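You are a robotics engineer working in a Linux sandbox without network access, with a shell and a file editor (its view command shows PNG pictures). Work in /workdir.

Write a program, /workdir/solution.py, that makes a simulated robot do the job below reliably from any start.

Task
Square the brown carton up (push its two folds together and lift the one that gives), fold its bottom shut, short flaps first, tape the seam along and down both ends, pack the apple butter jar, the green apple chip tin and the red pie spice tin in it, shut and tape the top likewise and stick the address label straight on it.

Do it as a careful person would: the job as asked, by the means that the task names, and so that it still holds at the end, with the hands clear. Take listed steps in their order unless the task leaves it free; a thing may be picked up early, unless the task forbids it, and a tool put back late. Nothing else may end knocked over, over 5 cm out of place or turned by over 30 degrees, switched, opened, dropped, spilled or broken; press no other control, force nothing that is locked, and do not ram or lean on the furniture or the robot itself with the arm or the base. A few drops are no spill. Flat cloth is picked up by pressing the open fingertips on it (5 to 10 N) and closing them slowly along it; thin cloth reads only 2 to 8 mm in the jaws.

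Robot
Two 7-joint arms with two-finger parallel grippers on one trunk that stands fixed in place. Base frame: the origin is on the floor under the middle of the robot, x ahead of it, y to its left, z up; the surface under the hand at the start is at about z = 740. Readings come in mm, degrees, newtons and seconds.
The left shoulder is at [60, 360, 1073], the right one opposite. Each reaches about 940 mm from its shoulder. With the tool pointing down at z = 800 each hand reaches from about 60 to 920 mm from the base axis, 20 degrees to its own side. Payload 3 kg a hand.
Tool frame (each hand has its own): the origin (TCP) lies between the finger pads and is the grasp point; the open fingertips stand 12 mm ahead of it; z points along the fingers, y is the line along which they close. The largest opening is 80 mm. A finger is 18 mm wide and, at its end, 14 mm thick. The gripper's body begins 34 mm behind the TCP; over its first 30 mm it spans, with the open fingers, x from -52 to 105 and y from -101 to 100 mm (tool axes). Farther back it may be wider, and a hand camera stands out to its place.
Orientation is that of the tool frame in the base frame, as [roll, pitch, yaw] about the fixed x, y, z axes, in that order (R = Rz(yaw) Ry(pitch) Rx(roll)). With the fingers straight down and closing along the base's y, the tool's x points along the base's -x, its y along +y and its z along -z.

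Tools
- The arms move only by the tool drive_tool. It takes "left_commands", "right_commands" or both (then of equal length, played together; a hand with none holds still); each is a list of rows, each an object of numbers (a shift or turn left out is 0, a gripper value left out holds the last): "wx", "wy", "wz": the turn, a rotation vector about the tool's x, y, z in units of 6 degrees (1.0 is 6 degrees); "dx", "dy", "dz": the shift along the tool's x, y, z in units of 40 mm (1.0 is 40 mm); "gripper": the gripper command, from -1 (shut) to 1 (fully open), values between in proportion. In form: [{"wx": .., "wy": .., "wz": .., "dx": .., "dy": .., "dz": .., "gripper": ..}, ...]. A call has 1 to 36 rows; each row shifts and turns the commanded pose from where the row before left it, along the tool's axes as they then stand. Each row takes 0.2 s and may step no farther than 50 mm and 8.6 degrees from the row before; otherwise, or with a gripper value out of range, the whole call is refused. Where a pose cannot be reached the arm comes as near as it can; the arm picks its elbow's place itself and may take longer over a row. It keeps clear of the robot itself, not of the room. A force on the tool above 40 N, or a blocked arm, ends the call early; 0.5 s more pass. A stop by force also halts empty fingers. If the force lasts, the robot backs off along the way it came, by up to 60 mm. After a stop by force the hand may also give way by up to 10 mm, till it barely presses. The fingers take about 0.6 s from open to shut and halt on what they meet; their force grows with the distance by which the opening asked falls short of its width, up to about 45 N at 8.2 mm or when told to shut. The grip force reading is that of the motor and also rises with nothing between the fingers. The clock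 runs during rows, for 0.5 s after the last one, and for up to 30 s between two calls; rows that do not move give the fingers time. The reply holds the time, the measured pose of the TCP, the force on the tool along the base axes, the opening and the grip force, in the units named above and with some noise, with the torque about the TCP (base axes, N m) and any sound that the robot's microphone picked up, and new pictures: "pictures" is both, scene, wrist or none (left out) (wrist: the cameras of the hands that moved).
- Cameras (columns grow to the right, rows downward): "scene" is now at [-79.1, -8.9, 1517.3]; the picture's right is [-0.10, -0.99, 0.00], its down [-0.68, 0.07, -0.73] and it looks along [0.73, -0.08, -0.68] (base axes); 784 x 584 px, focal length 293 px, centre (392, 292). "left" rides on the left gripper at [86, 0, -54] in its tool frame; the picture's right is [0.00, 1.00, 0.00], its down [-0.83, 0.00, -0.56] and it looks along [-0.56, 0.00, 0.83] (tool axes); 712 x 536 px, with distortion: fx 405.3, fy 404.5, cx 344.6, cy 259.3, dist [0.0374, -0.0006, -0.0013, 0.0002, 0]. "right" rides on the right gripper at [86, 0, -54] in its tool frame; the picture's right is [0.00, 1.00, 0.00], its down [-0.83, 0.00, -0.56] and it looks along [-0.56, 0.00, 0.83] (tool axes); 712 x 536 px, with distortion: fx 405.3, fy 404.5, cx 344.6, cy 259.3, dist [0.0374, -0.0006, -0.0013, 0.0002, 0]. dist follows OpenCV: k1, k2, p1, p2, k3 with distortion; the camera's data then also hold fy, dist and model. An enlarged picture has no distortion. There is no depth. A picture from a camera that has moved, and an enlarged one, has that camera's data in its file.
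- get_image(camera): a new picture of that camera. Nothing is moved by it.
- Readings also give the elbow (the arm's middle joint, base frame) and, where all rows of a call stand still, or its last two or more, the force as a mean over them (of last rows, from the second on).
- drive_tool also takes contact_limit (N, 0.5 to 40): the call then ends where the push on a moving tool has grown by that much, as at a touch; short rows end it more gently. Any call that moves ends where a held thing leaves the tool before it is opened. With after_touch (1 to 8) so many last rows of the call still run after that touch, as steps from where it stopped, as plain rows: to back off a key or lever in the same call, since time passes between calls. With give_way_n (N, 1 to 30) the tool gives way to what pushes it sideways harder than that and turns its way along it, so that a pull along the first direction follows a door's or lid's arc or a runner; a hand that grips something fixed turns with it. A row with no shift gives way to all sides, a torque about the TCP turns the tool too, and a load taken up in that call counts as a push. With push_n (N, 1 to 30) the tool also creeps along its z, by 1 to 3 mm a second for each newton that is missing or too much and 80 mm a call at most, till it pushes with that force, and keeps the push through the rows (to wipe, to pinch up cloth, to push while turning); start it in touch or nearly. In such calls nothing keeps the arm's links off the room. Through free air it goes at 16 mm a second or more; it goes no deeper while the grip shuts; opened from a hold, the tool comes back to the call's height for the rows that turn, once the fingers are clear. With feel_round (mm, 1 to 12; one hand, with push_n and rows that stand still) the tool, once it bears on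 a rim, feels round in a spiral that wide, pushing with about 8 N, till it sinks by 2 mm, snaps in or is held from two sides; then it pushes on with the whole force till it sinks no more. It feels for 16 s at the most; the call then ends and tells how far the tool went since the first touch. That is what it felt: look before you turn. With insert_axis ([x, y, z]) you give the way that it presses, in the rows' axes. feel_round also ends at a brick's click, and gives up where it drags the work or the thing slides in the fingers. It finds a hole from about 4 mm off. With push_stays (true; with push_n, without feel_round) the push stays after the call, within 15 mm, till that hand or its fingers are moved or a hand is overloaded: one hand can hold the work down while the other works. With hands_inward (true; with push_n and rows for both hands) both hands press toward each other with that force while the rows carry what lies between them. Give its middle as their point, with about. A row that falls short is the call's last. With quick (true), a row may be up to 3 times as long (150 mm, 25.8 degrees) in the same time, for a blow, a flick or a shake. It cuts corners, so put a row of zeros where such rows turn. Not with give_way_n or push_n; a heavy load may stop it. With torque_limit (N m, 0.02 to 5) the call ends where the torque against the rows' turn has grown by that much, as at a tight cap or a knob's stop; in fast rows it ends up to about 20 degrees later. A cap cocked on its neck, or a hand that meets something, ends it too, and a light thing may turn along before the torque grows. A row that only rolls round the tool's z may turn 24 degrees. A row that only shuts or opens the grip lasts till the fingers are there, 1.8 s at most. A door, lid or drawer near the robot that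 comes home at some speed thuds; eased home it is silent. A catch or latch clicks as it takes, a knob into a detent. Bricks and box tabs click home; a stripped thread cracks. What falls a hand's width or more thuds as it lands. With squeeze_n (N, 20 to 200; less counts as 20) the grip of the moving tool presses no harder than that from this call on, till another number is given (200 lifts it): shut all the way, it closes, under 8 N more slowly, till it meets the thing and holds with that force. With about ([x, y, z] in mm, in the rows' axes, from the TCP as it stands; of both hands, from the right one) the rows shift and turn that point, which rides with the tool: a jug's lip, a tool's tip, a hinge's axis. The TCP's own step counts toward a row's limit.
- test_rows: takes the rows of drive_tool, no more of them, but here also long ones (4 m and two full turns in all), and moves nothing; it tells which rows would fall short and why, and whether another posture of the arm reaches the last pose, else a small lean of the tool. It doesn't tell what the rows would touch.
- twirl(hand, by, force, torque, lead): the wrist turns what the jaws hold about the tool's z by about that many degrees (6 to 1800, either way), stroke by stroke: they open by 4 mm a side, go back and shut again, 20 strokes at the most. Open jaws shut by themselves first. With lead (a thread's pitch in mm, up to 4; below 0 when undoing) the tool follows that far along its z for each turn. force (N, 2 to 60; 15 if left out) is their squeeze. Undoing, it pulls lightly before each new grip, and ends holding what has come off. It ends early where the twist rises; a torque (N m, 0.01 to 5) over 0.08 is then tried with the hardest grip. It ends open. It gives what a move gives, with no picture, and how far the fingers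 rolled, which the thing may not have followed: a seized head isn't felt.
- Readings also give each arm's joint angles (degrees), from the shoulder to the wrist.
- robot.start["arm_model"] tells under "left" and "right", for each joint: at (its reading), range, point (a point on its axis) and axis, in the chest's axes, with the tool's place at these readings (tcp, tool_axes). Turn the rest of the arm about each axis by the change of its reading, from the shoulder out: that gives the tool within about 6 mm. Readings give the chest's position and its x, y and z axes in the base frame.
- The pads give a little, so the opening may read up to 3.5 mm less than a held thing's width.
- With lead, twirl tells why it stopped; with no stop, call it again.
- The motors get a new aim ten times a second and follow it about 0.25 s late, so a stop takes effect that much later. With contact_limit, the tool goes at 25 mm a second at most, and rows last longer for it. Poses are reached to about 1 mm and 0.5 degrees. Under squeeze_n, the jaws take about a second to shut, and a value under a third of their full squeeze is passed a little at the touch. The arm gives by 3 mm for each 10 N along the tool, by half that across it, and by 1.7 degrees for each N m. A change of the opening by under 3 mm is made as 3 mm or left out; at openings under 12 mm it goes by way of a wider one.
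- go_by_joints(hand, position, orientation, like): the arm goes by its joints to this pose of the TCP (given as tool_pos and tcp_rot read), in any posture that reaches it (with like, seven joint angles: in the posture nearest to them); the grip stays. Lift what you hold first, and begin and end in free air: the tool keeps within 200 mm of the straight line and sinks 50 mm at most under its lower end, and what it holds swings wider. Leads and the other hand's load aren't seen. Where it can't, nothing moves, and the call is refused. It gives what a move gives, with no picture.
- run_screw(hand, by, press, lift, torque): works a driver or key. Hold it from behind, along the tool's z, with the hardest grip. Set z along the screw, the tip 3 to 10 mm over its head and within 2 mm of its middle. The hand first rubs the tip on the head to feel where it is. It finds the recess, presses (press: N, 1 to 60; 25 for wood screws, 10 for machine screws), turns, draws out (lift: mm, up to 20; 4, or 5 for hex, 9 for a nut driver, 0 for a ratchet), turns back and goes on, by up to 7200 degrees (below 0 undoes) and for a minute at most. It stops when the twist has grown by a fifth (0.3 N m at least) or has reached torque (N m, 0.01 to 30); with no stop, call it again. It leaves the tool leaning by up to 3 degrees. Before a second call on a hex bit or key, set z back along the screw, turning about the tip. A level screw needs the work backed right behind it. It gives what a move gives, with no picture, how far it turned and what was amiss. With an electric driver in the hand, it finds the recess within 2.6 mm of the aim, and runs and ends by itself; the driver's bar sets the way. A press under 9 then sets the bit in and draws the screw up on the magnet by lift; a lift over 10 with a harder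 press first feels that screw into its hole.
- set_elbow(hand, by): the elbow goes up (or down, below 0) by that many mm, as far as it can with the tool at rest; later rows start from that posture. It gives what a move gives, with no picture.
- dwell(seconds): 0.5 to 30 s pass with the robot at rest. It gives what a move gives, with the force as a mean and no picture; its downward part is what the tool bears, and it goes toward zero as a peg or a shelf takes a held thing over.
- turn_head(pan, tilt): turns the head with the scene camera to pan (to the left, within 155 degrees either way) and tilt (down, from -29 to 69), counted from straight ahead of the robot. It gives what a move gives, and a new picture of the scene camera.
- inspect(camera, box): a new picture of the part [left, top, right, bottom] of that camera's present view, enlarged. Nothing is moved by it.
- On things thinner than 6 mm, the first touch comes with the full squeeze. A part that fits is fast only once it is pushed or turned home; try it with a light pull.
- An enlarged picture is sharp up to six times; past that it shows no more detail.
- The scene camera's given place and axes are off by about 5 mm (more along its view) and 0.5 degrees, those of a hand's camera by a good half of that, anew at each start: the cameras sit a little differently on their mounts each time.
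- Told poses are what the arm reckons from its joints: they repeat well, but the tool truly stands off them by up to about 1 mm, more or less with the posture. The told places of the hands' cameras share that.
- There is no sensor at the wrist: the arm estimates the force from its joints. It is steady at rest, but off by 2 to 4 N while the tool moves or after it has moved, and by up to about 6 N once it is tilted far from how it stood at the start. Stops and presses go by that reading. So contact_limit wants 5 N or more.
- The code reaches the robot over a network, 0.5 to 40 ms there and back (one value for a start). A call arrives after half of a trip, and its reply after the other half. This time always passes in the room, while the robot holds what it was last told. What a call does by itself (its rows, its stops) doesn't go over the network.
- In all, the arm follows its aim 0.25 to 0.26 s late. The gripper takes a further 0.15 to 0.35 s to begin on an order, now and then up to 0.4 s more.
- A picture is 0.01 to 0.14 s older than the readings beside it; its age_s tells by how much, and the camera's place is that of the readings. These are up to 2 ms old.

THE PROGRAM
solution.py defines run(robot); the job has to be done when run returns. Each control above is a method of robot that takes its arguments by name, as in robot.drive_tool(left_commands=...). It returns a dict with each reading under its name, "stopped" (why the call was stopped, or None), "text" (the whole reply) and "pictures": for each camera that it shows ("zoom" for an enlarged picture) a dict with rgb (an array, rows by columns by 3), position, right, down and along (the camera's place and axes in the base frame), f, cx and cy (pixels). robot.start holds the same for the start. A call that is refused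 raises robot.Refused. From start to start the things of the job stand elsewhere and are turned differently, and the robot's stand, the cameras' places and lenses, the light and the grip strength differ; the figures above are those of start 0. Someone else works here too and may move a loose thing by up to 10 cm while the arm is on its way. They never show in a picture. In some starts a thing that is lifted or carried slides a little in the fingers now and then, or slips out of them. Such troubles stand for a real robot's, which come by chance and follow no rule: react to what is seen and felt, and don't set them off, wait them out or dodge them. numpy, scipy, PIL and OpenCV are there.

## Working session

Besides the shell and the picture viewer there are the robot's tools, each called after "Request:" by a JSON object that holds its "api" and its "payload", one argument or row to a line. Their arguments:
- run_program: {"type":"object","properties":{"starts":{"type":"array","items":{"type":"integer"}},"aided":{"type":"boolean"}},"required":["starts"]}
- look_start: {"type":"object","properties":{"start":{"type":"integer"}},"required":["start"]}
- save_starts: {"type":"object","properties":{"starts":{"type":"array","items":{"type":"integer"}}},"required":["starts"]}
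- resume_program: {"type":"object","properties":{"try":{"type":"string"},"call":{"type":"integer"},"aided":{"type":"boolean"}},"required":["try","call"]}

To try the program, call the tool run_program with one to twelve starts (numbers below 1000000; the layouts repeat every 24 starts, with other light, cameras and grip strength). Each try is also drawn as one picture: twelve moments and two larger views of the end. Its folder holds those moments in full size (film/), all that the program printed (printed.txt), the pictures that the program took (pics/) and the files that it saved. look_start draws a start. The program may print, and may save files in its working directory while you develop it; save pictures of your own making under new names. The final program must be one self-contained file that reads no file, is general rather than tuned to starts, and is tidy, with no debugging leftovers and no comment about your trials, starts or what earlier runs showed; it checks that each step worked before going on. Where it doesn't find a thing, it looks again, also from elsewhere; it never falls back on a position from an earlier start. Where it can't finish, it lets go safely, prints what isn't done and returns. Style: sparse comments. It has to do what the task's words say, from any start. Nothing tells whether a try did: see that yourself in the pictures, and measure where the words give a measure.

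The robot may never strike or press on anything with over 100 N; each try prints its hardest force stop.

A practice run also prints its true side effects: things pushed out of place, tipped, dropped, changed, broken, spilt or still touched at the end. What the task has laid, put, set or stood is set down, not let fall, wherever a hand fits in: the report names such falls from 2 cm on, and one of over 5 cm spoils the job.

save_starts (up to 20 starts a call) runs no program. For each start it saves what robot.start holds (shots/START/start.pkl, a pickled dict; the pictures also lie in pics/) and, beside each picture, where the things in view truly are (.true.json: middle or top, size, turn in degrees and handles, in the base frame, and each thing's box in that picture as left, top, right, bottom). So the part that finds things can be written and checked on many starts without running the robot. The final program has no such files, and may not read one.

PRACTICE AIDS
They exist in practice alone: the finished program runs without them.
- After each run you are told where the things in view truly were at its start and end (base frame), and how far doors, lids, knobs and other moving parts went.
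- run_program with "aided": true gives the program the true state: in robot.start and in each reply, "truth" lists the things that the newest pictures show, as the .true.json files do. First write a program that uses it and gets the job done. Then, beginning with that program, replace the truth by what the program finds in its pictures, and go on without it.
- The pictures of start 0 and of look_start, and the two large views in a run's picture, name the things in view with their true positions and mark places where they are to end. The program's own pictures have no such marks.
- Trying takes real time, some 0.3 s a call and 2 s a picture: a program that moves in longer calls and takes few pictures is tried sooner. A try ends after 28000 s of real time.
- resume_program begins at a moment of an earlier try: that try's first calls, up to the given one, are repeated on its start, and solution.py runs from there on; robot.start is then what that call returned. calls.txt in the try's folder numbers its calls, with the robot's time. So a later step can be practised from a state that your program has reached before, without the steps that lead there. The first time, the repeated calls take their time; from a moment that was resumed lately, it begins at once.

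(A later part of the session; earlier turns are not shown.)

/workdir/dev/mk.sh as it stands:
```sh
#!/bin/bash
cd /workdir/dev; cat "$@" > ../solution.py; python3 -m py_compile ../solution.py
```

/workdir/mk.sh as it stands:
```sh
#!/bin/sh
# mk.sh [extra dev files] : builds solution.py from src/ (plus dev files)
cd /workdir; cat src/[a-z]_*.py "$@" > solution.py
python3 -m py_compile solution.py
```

```bash
cd /workdir; cat src/i_tape.py src/i_tape_fallen.py
```

```text
# ---------------------------------------------------------------- taping

# The hand in the gun's frame. So tilted, the camera's housing backs the handle against the roll's weight.
GUN_GRIP = pose((-36, -18.4, -6), aim(V(sin(13.5), 0, -cos(13.5)), -X))
GUN_SLIDING_GRIP = pose((-45, -18.4, 13), aim(-Z, -X))


def locate_gun(job):
    job.gun = gun_at_hand(job)
    T = gun_frame(job.gun) @ GUN_GRIP
    job.arms.go('right', shifted(T, 120 * Z - 29 * heading(job.gun[2])), jaws=50, wait=2)
    place = best_fit(gun_red_parts, [job.gun], job.eyes.look('right'), 'red', 0.6, reaches=(10, 5, 3, 2))
    if place is None:
        raise Trouble('the tape gun is not where it was')
    job.gun = place


def holds_gun(arms):
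    return 16 < arms.opening('right') < 28


def grip_gun(job, grip):
    arms, T = job.arms, gun_frame(job.gun) @ grip
    arms.go('right', pose(level(T[:3, 3], TABLE + 75), T[:3, :3]), jaws=46, step=25)
    if arms.go('right', T, step=10, wait=1, contact_limit=12):
        raise Trouble('the fingers struck the tape gun')
    arms.grip('right', 0)
    if not holds_gun(arms):
        raise Trouble('the fingers missed the tape gun')
    return T


def slide_gun(job, to):
    arms, T = job.arms, grip_gun(job, GUN_SLIDING_GRIP)
    U = gun_frame(to) @ GUN_SLIDING_GRIP
    arms.go('right', [shifted(T, 1.5 * Z), shifted(U, 1.5 * Z), U], step=12, wait=1)
    arms.grip('right', 50, wait=1)
    arms.go('right', shifted(U, 45 * Z), step=20)
    job.gun = to


def room_for_gun(job, near):
    """The nearest place for the gun where the hand that holds it keeps clear of the label feeder."""
    for shift in range(0, 90, 5):
        place = near - shift * Y
        if clear_of(feeder(job.label) + label_sheet(job.label), carry(gun_frame(place) @ GUN_GRIP, HAND_POINTS)) > 12:
            break
    return place


def take_gun(job):
    """Lifts the gun from wherever it lies; job.gun is then where it is to be put down."""
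    locate_gun(job)
    if job.gun_home is None:
        job.gun_home = job.gun
    place = room_for_gun(job, job.gun)
    if apart(place, job.gun) > 7:
        slide_gun(job, place)
        locate_gun(job)
    T = grip_gun(job, GUN_GRIP)
    job.arms.go('right', shifted(T, 120 * Z), step=15, wait=2)
    if not holds_gun(job.arms):
        raise Trouble('the tape gun slipped out of the fingers')
    job.gun = room_for_gun(job, job.gun_home)


def gun_way(job):
    """From over the gun's place to beside the carton. It turns nose down near the robot, where the arm has room."""
    T = gun_frame(job.gun) @ GUN_GRIP
    turning = pose((min(T[0, 3], 630), -400, 985), T[:3, :3])
    return [shifted(T, 120 * Z), turning, shifted(roller_at(job, 20, job.rim() + 70, 0), -200 * Y)]


def put_gun_down(job):
    arms, T, way = job.arms, gun_frame(job.gun) @ GUN_GRIP, gun_way(job)
    arms.go('right', way[::-1] if arms.aimed['right'][2, 2] > -0.7 else way[0], step=25, turn=6)
    arms.go('right', shifted(T, 0.5 * Z), step=5, wait=2, contact_limit=9)
    arms.grip('right', 46, wait=1)
    arms.go('right', shifted(T, 110 * Z), step=25)


def return_gun(job):
    locate_gun(job)
    if apart(job.gun, job.gun_home) > 100 or abs(wrap(job.gun[2] - job.gun_home[2])) > 20:
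        take_gun(job)
        put_gun_down(job)
        locate_gun(job)
    if apart(job.gun, job.gun_home) > 15:
        slide_gun(job, job.gun_home)
        job.gun = job.eyes.search('tape gun', find_gun, 'right')
    job.arms.home()
    if apart(job.gun, job.gun_home) > 25:
        raise Trouble('the tape gun is not back in its place')


def roller_at(job, along, z, lean):
    """The hand's pose for the gun with its roller there on the seam, its handle leaning away from the robot."""
    ahead = heading(job.box[2])
    nose, roll_side = -cos(lean) * Z - sin(lean) * ahead, cos(lean) * ahead - sin(lean) * Z
    R = np.column_stack([nose, roll_side, np.cross(nose, roll_side)])
    return pose(job.on_box(along, 0, z) - R @ ROLLER, R) @ GUN_GRIP


def hold_flaps(job):
    """Presses the long flaps down near the robot, and tells whether the fingers have met them."""
    def hold(dz):
        return pose(job.on_box(-75, 0, job.rim() + 2 + TIP + dz), down(job.box[2] + 180))

    arms = job.arms
    arms.go('left', [hold(110), hold(60)], jaws=70, step=30, wait=1)
    idle = arms.force('left')[2]
    arms.go('left', hold(8), step=8)
    arms.go('left', hold(-7), step=4, wait=2)
    return arms.force('left')[2] - idle > 6


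def hold_from_the_side(job):
    """Once tape holds the far half of the seam, the left hand makes way for the gun."""
    arms, top = job.arms, job.rim() + 1.75
    ahead, left = heading(job.box[2]), heading(job.box[2] + 90)

    def side(dz):
        return touching(aim(-left - Z, left), job.on_box(10, 56, top + dz), Z)

    T = arms.aimed['left']
    arms.go('left', shifted(T, 25 * Z), step=8)
    arms.go('left', [shifted(T, 40 * Z + 60 * left - 20 * ahead), shifted(T, 60 * Z + 160 * left - 20 * ahead),
                     shifted(side(60), 110 * left), side(25)], jaws=60)
    arms.go('left', side(-10), step=8, wait=2)


def run_tape(job):
    """Up the far wall, along the seam and down the near wall, where a tilt of the gun cuts the tape.

    The roller is felt onto each face and lifted round the corners, on which it would jam.
    """
    arms, top, ahead = job.arms, job.rim() + 1.75, heading(job.box[2])
    wall, shut = HALF_LENGTH + CARD / 2 + ROLLER_RADIUS, arms.opening('right')

    def at(along, dz, lean, sag=0):
        T = roller_at(job, along, top + dz, lean)
        return turned(T, T[:3, 3], np.cross(Z, ahead), -sag)

    def pried():
        """The angle by which the gun has turned between the jaws, going by their opening."""
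        return (arms.opening('right') - shut) / 0.26

    def bear(way, normal, push, give):
        """How far into the face the roller is aimed to push so hard, with give mm for a newton.

        It pushes harder while no tape is heard to rip off the roll. Where the push pries the jaws open
        first, it also tells how much more would be needed.
        """
        idle, width, depth = arms.force('right') @ normal, arms.opening('right'), push * give * 0.7
        rips = arms.heard['rip']
        for _ in range(6):
            arms.go('right', way(depth), step=4, wait=2)
            missing = (push + 4 * (arms.heard['rip'] == rips) - (arms.force('right') @ normal - idle)) * give
            if missing < 1.5 * give:
                return depth + min(missing, 0), 0
            if arms.opening('right') > width + 0.35:
                return depth, 5
            depth += min(missing, 4)
        raise Trouble('the roller does not bear on the carton')

    def roll(*way):
        if arms.go('right', way, step=5, wait=1, contact_limit=15):
            raise Trouble('the tape gun caught on the carton')

    arms.go('right', gun_way(job), step=25, turn=6)
    for harder in (0, 3, 6):
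        arms.go('right', at(140, 45, -4), step=25, turn=6)
        arms.go('right', at(wall + 14, -47, -4), step=20, wait=2)
        depth, more = bear(lambda d: at(wall - d, -47, -4), ahead, 6.5, 1.1)
        snaps, far = arms.heard['snap'], wall - depth - more - harder
        roll(at(far, -10, -4), at(far, -2, -4), at(far + 4, 20, -4))
        arms.go('right', at(94, 20, 5), step=6, turn=4, wait=2)
        high = ROLLER_RADIUS - bear(lambda d: at(94, ROLLER_RADIUS - d, 5), Z, 8, 0.5)[0]
        if arms.heard['snap'] == snaps:
            break
        arms.go('right', at(94, 45, 5), step=10)
    roll(at(20, high, 15))
    hold_from_the_side(job)
    roll(at(-40, high - 1, 8), at(-98, high - 1.5, 5))
    # The flatter the gun lies, the less the wall's push pries a weak grip open.
    flat = np.interp(arms.squeeze('right'), (20, 30), (-76, -64))
    arms.go('right', [at(-108, high + 6, 0), at(-wall - 4, high, -30), at(-wall - 7, -9, flat)], step=12, turn=5, wait=2)
    sag = pried()
    depth, more = bear(lambda d: at(d - wall, -9, flat, sag), -ahead, 6.5, 0.7)
    roll(at(depth + more / 2 - wall, -50, flat, sag))
    for depth, lean in ((50, -52), (50, -42), (50, -38), (50, -35), (48, -31)):
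        arms.go('right', at(2 - wall, -depth, lean, pried()), turn=3, wait=1)
        if 'snap' in arms.last['text']:
            break
    arms.go('right', shifted(arms.aimed['right'], -28 * ahead), step=15)
    job.tape_run = True


def leave_seam(job):
    """The gun comes off the carton before the hand that steadies it."""
    arms, top = job.arms, job.rim() + 1.75
    roller = carry(arms.aimed['right'] @ inverse(GUN_GRIP), ROLLER)
    over_carton = roller[1] > job.box[1] - 100
    if over_carton:
        arms.go('right', shifted(arms.aimed['right'], max(0, top + 45 - roller[2]) * Z), step=15)
    T = arms.aimed['left']
    arms.go('left', [shifted(T, 70 * Z), shifted(T, 100 * Z + 80 * heading(job.box[2] + 90)), HOME['left']], step=30)
    if over_carton:
        arms.go('right', roller_at(job, -60, top + 80, 0), step=25, turn=6)


def taped(job, view, stations, least):
    """Whether at nearly all the stations (along, z) the carton's middle differs in colour from its sides."""
    def colours(across):
        points = np.array([[job.on_box(along, b, z) for b in across] for along, z in stations])
        return np.log(np.median(sample(view.rgb, view.project(points)), axis=1) + 10)

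    sides = (colours(range(-55, -36, 2)) + colours(range(37, 56, 2))) / 2
    return (np.linalg.norm(colours(range(-12, 13, 2)) - sides, axis=1) > least).mean() > 0.9


def fully_taped(job):
    def end_taped(view, along):
        return taped(job, view, [(along, top - depth) for depth in range(12, 36, 2)], 0.25)

    views = locate_standing(job, SHUT, SPRUNG, close=True)
    top, wall = job.rim() + 1.75, HALF_LENGTH + CARD / 2
    seam_taped = any(taped(job, view, [(along, top) for along in range(-90, 91, 6)], 0.08) for view in views)
    if not (job.flaps[[LEFT, RIGHT]].min() > 70 and seam_taped and end_taped(views[0], -wall)):
        return False
    aside = pose(job.on_box(40, 120, top + 120), down(job.box[2] + 100))
    job.arms.go('left', aside, jaws=80)
    view = job.eyes.look_over('left', job.on_box(wall, 0, 0), top - TABLE + 110, 75, job.box[2] + 15)
    job.arms.go('left', aside)
    return end_taped(view, wall)


def tape_seam(job):
    if not (job.tape_run and fully_taped(job)):
        locate_standing(job, SPRUNG, SHUT, close=True)
        job.attempt(take_gun)
        try:
            if not hold_flaps(job):
                raise Trouble('the fingers have not come down on the flaps')
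            run_tape(job)
        finally:
            leave_seam(job)
            if holds_gun(job.arms):
                put_gun_down(job)
        if not fully_taped(job):
            job.tape_run = False
            raise Trouble('the tape does not run along the seam and down both ends')
    job.tape_run = False


# ---------------------------------------------------------------- a fallen tape gun

PLATE_DOWN, PLATE_UP, ON_EDGE, TOPPLING = (0, 90), (4, -90), (21, 0), (18, 45)  # rise and lean

# Held at one end, with the jaws closing along axis, the gun hangs; it is laid down by trailing its other end.
Hold = namedtuple('Hold', 'point axis width tail stances')
HOLDS = (Hold(V(-135, -18.4, -2), Y, 20, ROLLER, [PLATE_DOWN]), Hold(ROLLER, Z, 53, V(-150, -18.4, -2), [ON_EDGE, TOPPLING]))


def at_hand(place, home):
    """Whether the gun can be taken in the usual way when it lies on its plate there."""
    near = apart(place, home) < 220 and -95 < wrap(place[2] - home[2]) < 50
    return apart(place, home) < 20 or near and leeway('right', gun_frame(place) @ GUN_GRIP) > 5


def gun_at_hand(job):
    """Finds the gun. If it has fallen over or far from its place, it is fetched back first."""
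    home = job.gun if job.gun_home is None else job.gun_home
    for _ in range(4):
        with contextlib.suppress(Trouble):
            place = job.eyes.search('tape gun', find_gun, 'right')
            if at_hand(place, home):
                return place
        fetch_gun(job, *plan_fetching(job, sight_fallen_gun(job), home))
    raise Trouble('the tape gun could not be fetched back')


def sight_fallen_gun(job):
    def red_in(view, table):
        plan = table_plan(table, TABLE + 40)
        tone = view.tone('red') * (1 - silhouette(view, [np.vstack(job.standing_carton())]))
        middles = [blob.mean(0) for blob in plan.blobs(sample(tone, view.project(plan.points)) > 0.5, 600, 8, 60)]
        return next((p for p in middles if all(apart(p, good) > 70 for good in job.goods.values())), None)

    locate_standing(job, job.flaps, SPRUNG, SHUT)
    x, y = job.eyes.search('tape gun', red_in, 'right')
    views = [job.eyes.look_over('right', (min(x, 790), y), 400, 200, azimuth) for azimuth in (195, 255)]
    job.arms.home()
    place = find_fallen_gun(views, job.eyes.table, np.vstack(job.standing_carton()))
    if place is None:
        raise Trouble('it is not clear how the tape gun lies')
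    return place


def find_fallen_gun(views, table, box):
    """Tries every way in which it can rest about the red bars that may be its handle."""
    def shape(place):
        return [*gun_parts(place), box]

    def match(place, view):
        inside = view.tone('warm')[silhouette(view, shape(place)[:-2]) > silhouette(view, shape(place)[-2:])]
        return fit(shape, place, [view], 'warm', (3,), doubt=1, slack=2, veils=2)[1] * inside.sum() / (inside.size + 1)

    plan, places = table_plan(table, TABLE + 30), []
    bars = [rectangle(blob) for view in views for blob in plan.blobs(plan.tone(view, 'red') > 0.5, 1000, 8)[:3]]
    stances = (PLATE_DOWN, PLATE_UP, ON_EDGE, (18, 35), (18, -35), (-10, 0))
    for (middle, azimuth, length, width), turn, stance in itertools.product(bars, (0, 180), stances):
        if length > 1.5 * width:
            hub = middle - carry(gun_frame(V(0, 0, azimuth + turn, *stance)), HANDLE).mean(0)[:2]
            start = V(*hub, azimuth + turn, *stance)
            places.append(fit(shape, start, views, 'warm', (35, 20, 12, 6, 3, 2), doubt=V(30, 30, 30, 3, 3), veils=2)[0])
    rated = [(np.mean([match(place, view) for view in views]), place) for place in places]
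    share, place = max(rated, key=lambda r: r[0], default=(0, None))
    return place if share > 0.45 else None


def gun_clasp(place, hold, side, tilt):
    """The clasp, whose fingers tilt toward the gun's other end, and its pose when it leans with the gun."""
    frame = gun_frame(place)
    point, tail = carry(frame, [hold.point, hold.tail])
    jaws = side * frame[:3, :3] @ hold.axis
    azimuth = (azimuth_of(jaws) + 35) % 360 + 55
    clasp = Clasp(*point[:2], max(point[2], TABLE + 21), azimuth, tilt * np.sign(heading(azimuth) @ (tail - point)))
    return clasp, turned(clasp_pose(clasp), V(*clasp[:3]), heading(azimuth), -math.degrees(math.asin(jaws[2])))


def unhindered(job, poses, held=()):
    """Whether the right hand reaches these poses while it and what it holds keep clear of all things."""
    points = np.vstack([*(carry(T, HAND_POINTS) for T in poses), *held])
    if points[:, 2].min() < TABLE - 2 or room(None, job.goods, points) < 8 or leeway('right', *poses) < 5:
        return False
    things, leaflet = [job.standing_carton(), feeder(job.label) + label_sheet(job.label)], job.eyes.table.leaflet
    if leaflet is not None:
        things.append([level(p, TABLE + z) + (z - 40) / 3 * X for p in leaflet for z in (40, 270)])
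    return all(clear_of(thing, points) > 8 for thing in things)


def gun_landings(job, home, hold, side):
    """Ways to lay the hanging gun down on its plate, the nearest to its own place first."""
    table, home = job.eyes.table, room_for_gun(job, home)
    spots = [p for p in home + block(range(-180, 61, 30), range(-120, 121, 30), range(-80, 41, 20))
             if apart(p, home) < 190 and p[0] > table.front + 100 and p[1] > table.left - 1200]
    for spot in sorted(spots, key=lambda p: apart(p, home) + abs(p[2] - home[2])):
        hub = carry(gun_frame(spot), HUB) + (len(hold.stances) - 1) * 45 * heading(spot[2] + 90)
        places = [V(*hub[:2], spot[2], *stance) for stance in hold.stances]
        end, tail = gun_clasp(places[0], hold, side, 0)[0], carry(gun_frame(places[0]), hold.tail)
        trail, rise = level(tail - end[:3], 0) * 1.12, (TABLE + 310 - end.z) * Z
        start = Clasp(*end[:3] + trail + rise, end.azimuth, 30 * np.sign(heading(end.azimuth) @ trail))
        way = [clasp_pose((*end[:3] + (1 - cos(a)) * trail + sin(a) * rise, end.azimuth, start.tilt * sin(a))) for a in range(90, -1, -15)]
        way += [gun_clasp(place, hold, side, 0)[1] for place in places[1:]]
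        swept = [part for place in (*places, spot) for part in gun_parts(place)]
        if unhindered(job, way, swept) and unhindered(job, [gun_frame(spot) @ GUN_GRIP]):
            yield start, way


def plan_fetching(job, place, home):
    """The hold, and the hand's ways to the gun, on with it through the air and down."""
    gun = np.vstack([*gun_parts(place), carry(gun_frame(place), block(range(-140, -20, 8), (-28, -8), (-18, 14)))])
    for tilt, hold, side in itertools.product((0, 20, -20, 40), HOLDS, (1, -1)):
        start, T = gun_clasp(place, hold, side, tilt)
        x, y, z = carry(inverse(T), gun).T
        approach = clasp_way(Clasp(*HOME['right'][:3, 3], 180, 0), start._replace(z=1020), 0) + [shifted(T, -60 * T[:3, 2]), T]
        if abs(T[2, 1]) > 0.78 or ((z < -38) & (abs(x - 26) < 78) & (abs(y) < 104)).any() or not unhindered(job, approach[-3:]):
            continue
        landings = itertools.islice(gun_landings(job, home, hold, side), 8)
        for (end, landing), up, swing in itertools.product(landings, (10, 100), (True, False)):
            way = clasp_way(start._replace(z=end.z, tilt=-end.tilt if swing else start.tilt), end, up)
            hanging = [drum(U[:3, 3], 60, U[2, 3] - V(300, 200, 100))[::3] for U in way[2:]]
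            if unhindered(job, way, hanging):
                return hold, approach, way, landing
    raise Trouble('the tape gun has fallen where the hand cannot get at it')


def fetch_gun(job, hold, approach, way, landing):
    arms, opening = job.arms, min(hold.width + 36, 80)
    arms.go('right', approach[:-1], jaws=opening)
    if arms.go('right', approach[-1], step=10, wait=1, contact_limit=9):
        raise Trouble('the fingers struck the tape gun')
    if abs(arms.grip('right', 0) - hold.width) > 8:
        raise Trouble('the fingers missed the tape gun')
    arms.go('right', way, step=20, turn=6)
    arms.go('right', landing, step=12, turn=5, wait=1)
    arms.grip('right', opening)
    arms.go('right', shifted(landing[-1], -60 * landing[-1][:3, 2]), step=8)
```

```bash
cd /workdir; cat src/k_label.py
```

```text
# ---------------------------------------------------------------- the label

LABEL_ACROSS = -28  # as on the leaflet, it lies toward the front wall


# skew: how far the fingers are turned from the label's length, in the plane of their pads
Pinch = namedtuple('Pinch', 'hand skew')


def pinch_at(pinch, tip, azimuth, pitch):
    """One finger over the other, their tips at that point and the camera on the arm's own side."""
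    R = aim(cos(pitch) * heading(azimuth) - sin(pitch) * Z, heading(azimuth + (90 if pinch.hand == 'left' else -90)))
    R = rot(sin(pitch) * heading(azimuth) + cos(pitch) * Z, pinch.skew) @ R
    return pose(tip - TIP * R[:, 2], R)


def locate_label(job):
    arms, place = job.arms, job.eyes.search('address label', find_label, 'right')
    hand = 'right' if leeway('right', camera_over(place, 270, 110, place[2] + 180)) > 8 else 'left'
    if hand == 'left':
        arms.go('right', ASIDE)
    view = job.eyes.look_over(hand, place, 270, 110, place[2] + 180)
    arms.home(hand)
    place = best_fit(label_sheet, [place], view, 'white', 0.6, reaches=(8, 4, 2))
    if place is None:
        raise Trouble('the address label is not where it was')
    job.label = place


def at_feeder(job, pinch, along, dz):
    place = job.label
    return pinch_at(pinch, level(place, LABEL_Z + dz) + (along - 41) * heading(place[2]), place[2], 42)


def at_carton(job, pinch, along, dz):
    return pinch_at(pinch, job.on_box(54 + along, LABEL_ACROSS, job.rim() + 2 + dz), job.box[2], 40)


def choose_pinch(job):
    """Turns a wrist over above the carton, and finds a pinch in which it gets to the feeder and back."""
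    def room_in_joints(hand):
        return wrist_over(hand, at_feeder(job, Pinch(hand, 0), -14, 0))[0]

    arms = job.arms
    for hand in sorted(HANDS, key=room_in_joints, reverse=True):
        with contextlib.suppress(OutOfReach):
            if hand == 'left':
                arms.go('right', ASIDE)
            T = at_carton(job, Pinch(hand, 0), -90, 165)
            arms.swing(hand, T, wrist_over(hand, T)[1])
            for pinch in (Pinch(hand, skew) for skew in (0, -8, -15, 8, 15, -22)):
                way = [at_feeder(job, pinch, *leg) for leg in ((10, 150), (-24, 45), (-24, 0), (0, 0), (46, 112), (46, 162))]
                way += [at_carton(job, pinch, *leg) for leg in ((-57, 130), (-57, 76), (-93, 19), (-130, 24))]
                if arms.reaches(hand, way):
                    return pinch
        arms.home(hand)
    raise Trouble('neither hand gets at the address label')


def take_label(job):
    """Pinches the end that stands out from the feeder and peels the label back off its liner."""
    def white_on_feeder():
        points = carry(standing(job.label, LABEL_Z), block(range(-20, 41, 5), range(-25, 26, 5), (0,)))
        return share_of(job.eyes.look(hand), 'white', points)

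    locate_label(job)
    pinch = choose_pinch(job)
    arms, hand, at = job.arms, pinch.hand, partial(at_feeder, job, pinch)
    arms.go(hand, [at(10, 150), at(-14, 45)], jaws=40, step=25)
    arms.go(hand, [at(-14, 3), at(0, 0)], step=8, wait=1)
    before = white_on_feeder()
    if before < 0.25:
        raise Trouble('the address label is not under the fingers')
    arms.go(hand, at(4.5, 15), jaws=26, step=3, wait=1)
    arms.grip(hand, 0, wait=3)
    arms.go(hand, [at(n - n * cos(45), n * sin(45)) for n in (48, 88, 128, 158)], step=8, wait=2)
    if white_on_feeder() > before / 2:
        arms.grip(hand, 40)
        raise Trouble('the address label has stayed on the feeder')
    return pinch


def stick_label(job):
    """Lets the hanging end land first and lays the rest down from there."""
    locate_standing(job, SHUT, close=True)
    pinch = job.attempt(take_label)
    arms, hand, at = job.arms, pinch.hand, partial(at_carton, job, pinch)
    arms.go(hand, [shifted(arms.aimed[hand], 50 * Z), at(-57, 130), at(-57, 88)], step=25, wait=3)
    arms.go(hand, [at(-57, 76), at(-68, 66), at(-80, 47), at(-89, 28), at(-93, 19)], step=4, wait=1)
    arms.grip(hand, 20, wait=3)
    arms.go(hand, [at(-105, 21), at(-125, 24)], step=3, wait=1)
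    arms.go(hand, at(-130, 70), step=10)


def label_on_top(job):
    """The label's place on the carton: along, across and the angle to the seam."""
    view = locate_standing(job, SHUT, close=True)[1]
    top = standing(job.box, job.rim() + 2)
    plan = Plan((job.box[0] - 110, job.box[0] + 110), (job.box[1] - 80, job.box[1] + 80), top[2, 3])
    sheets = plan.blobs((plan.tone(view, 'card') < 0.3) & (plan.tone(view, 'white') > 0.55), 4000, 10, 14)
    starts = [V(0, LABEL_ACROSS, 0)] + [V(*carry(inverse(top), level(m))[:2], wrap(a - job.box[2], 180))
                                        for m, a, _, _ in map(rectangle, sheets[:1])]
    place = best_fit(lambda p: placed(top @ pose(-LABEL_Z * Z), label_sheet(p)), starts, view, 'white', 0.6)
    if place is None:
        raise Trouble('the address label is not seen on the carton')
    return place


def press_label(job):
    arms = job.arms
    along, across, _ = label_on_top(job)
    for offset in (42, 14, -14, -42):
        T = pose(job.on_box(along + offset, across, job.rim() + 2 + TIP), down(job.box[2] + 180))
        arms.go('left', shifted(T, 14 * Z), jaws=30, step=25)
        arms.go('left', shifted(T, -4 * Z), step=5, wait=2)
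        arms.go('left', shifted(T, 14 * Z), step=8)
    skew = label_on_top(job)[2]
    if abs(skew) > 5:
        print(f'The label lies {abs(skew):.0f} degrees askew.')
```

```bash
cd /workdir; ./mk.sh; cp -r src bak/src_109; cp solution.py bak/solution_109.py
```

```text
(no output)
```

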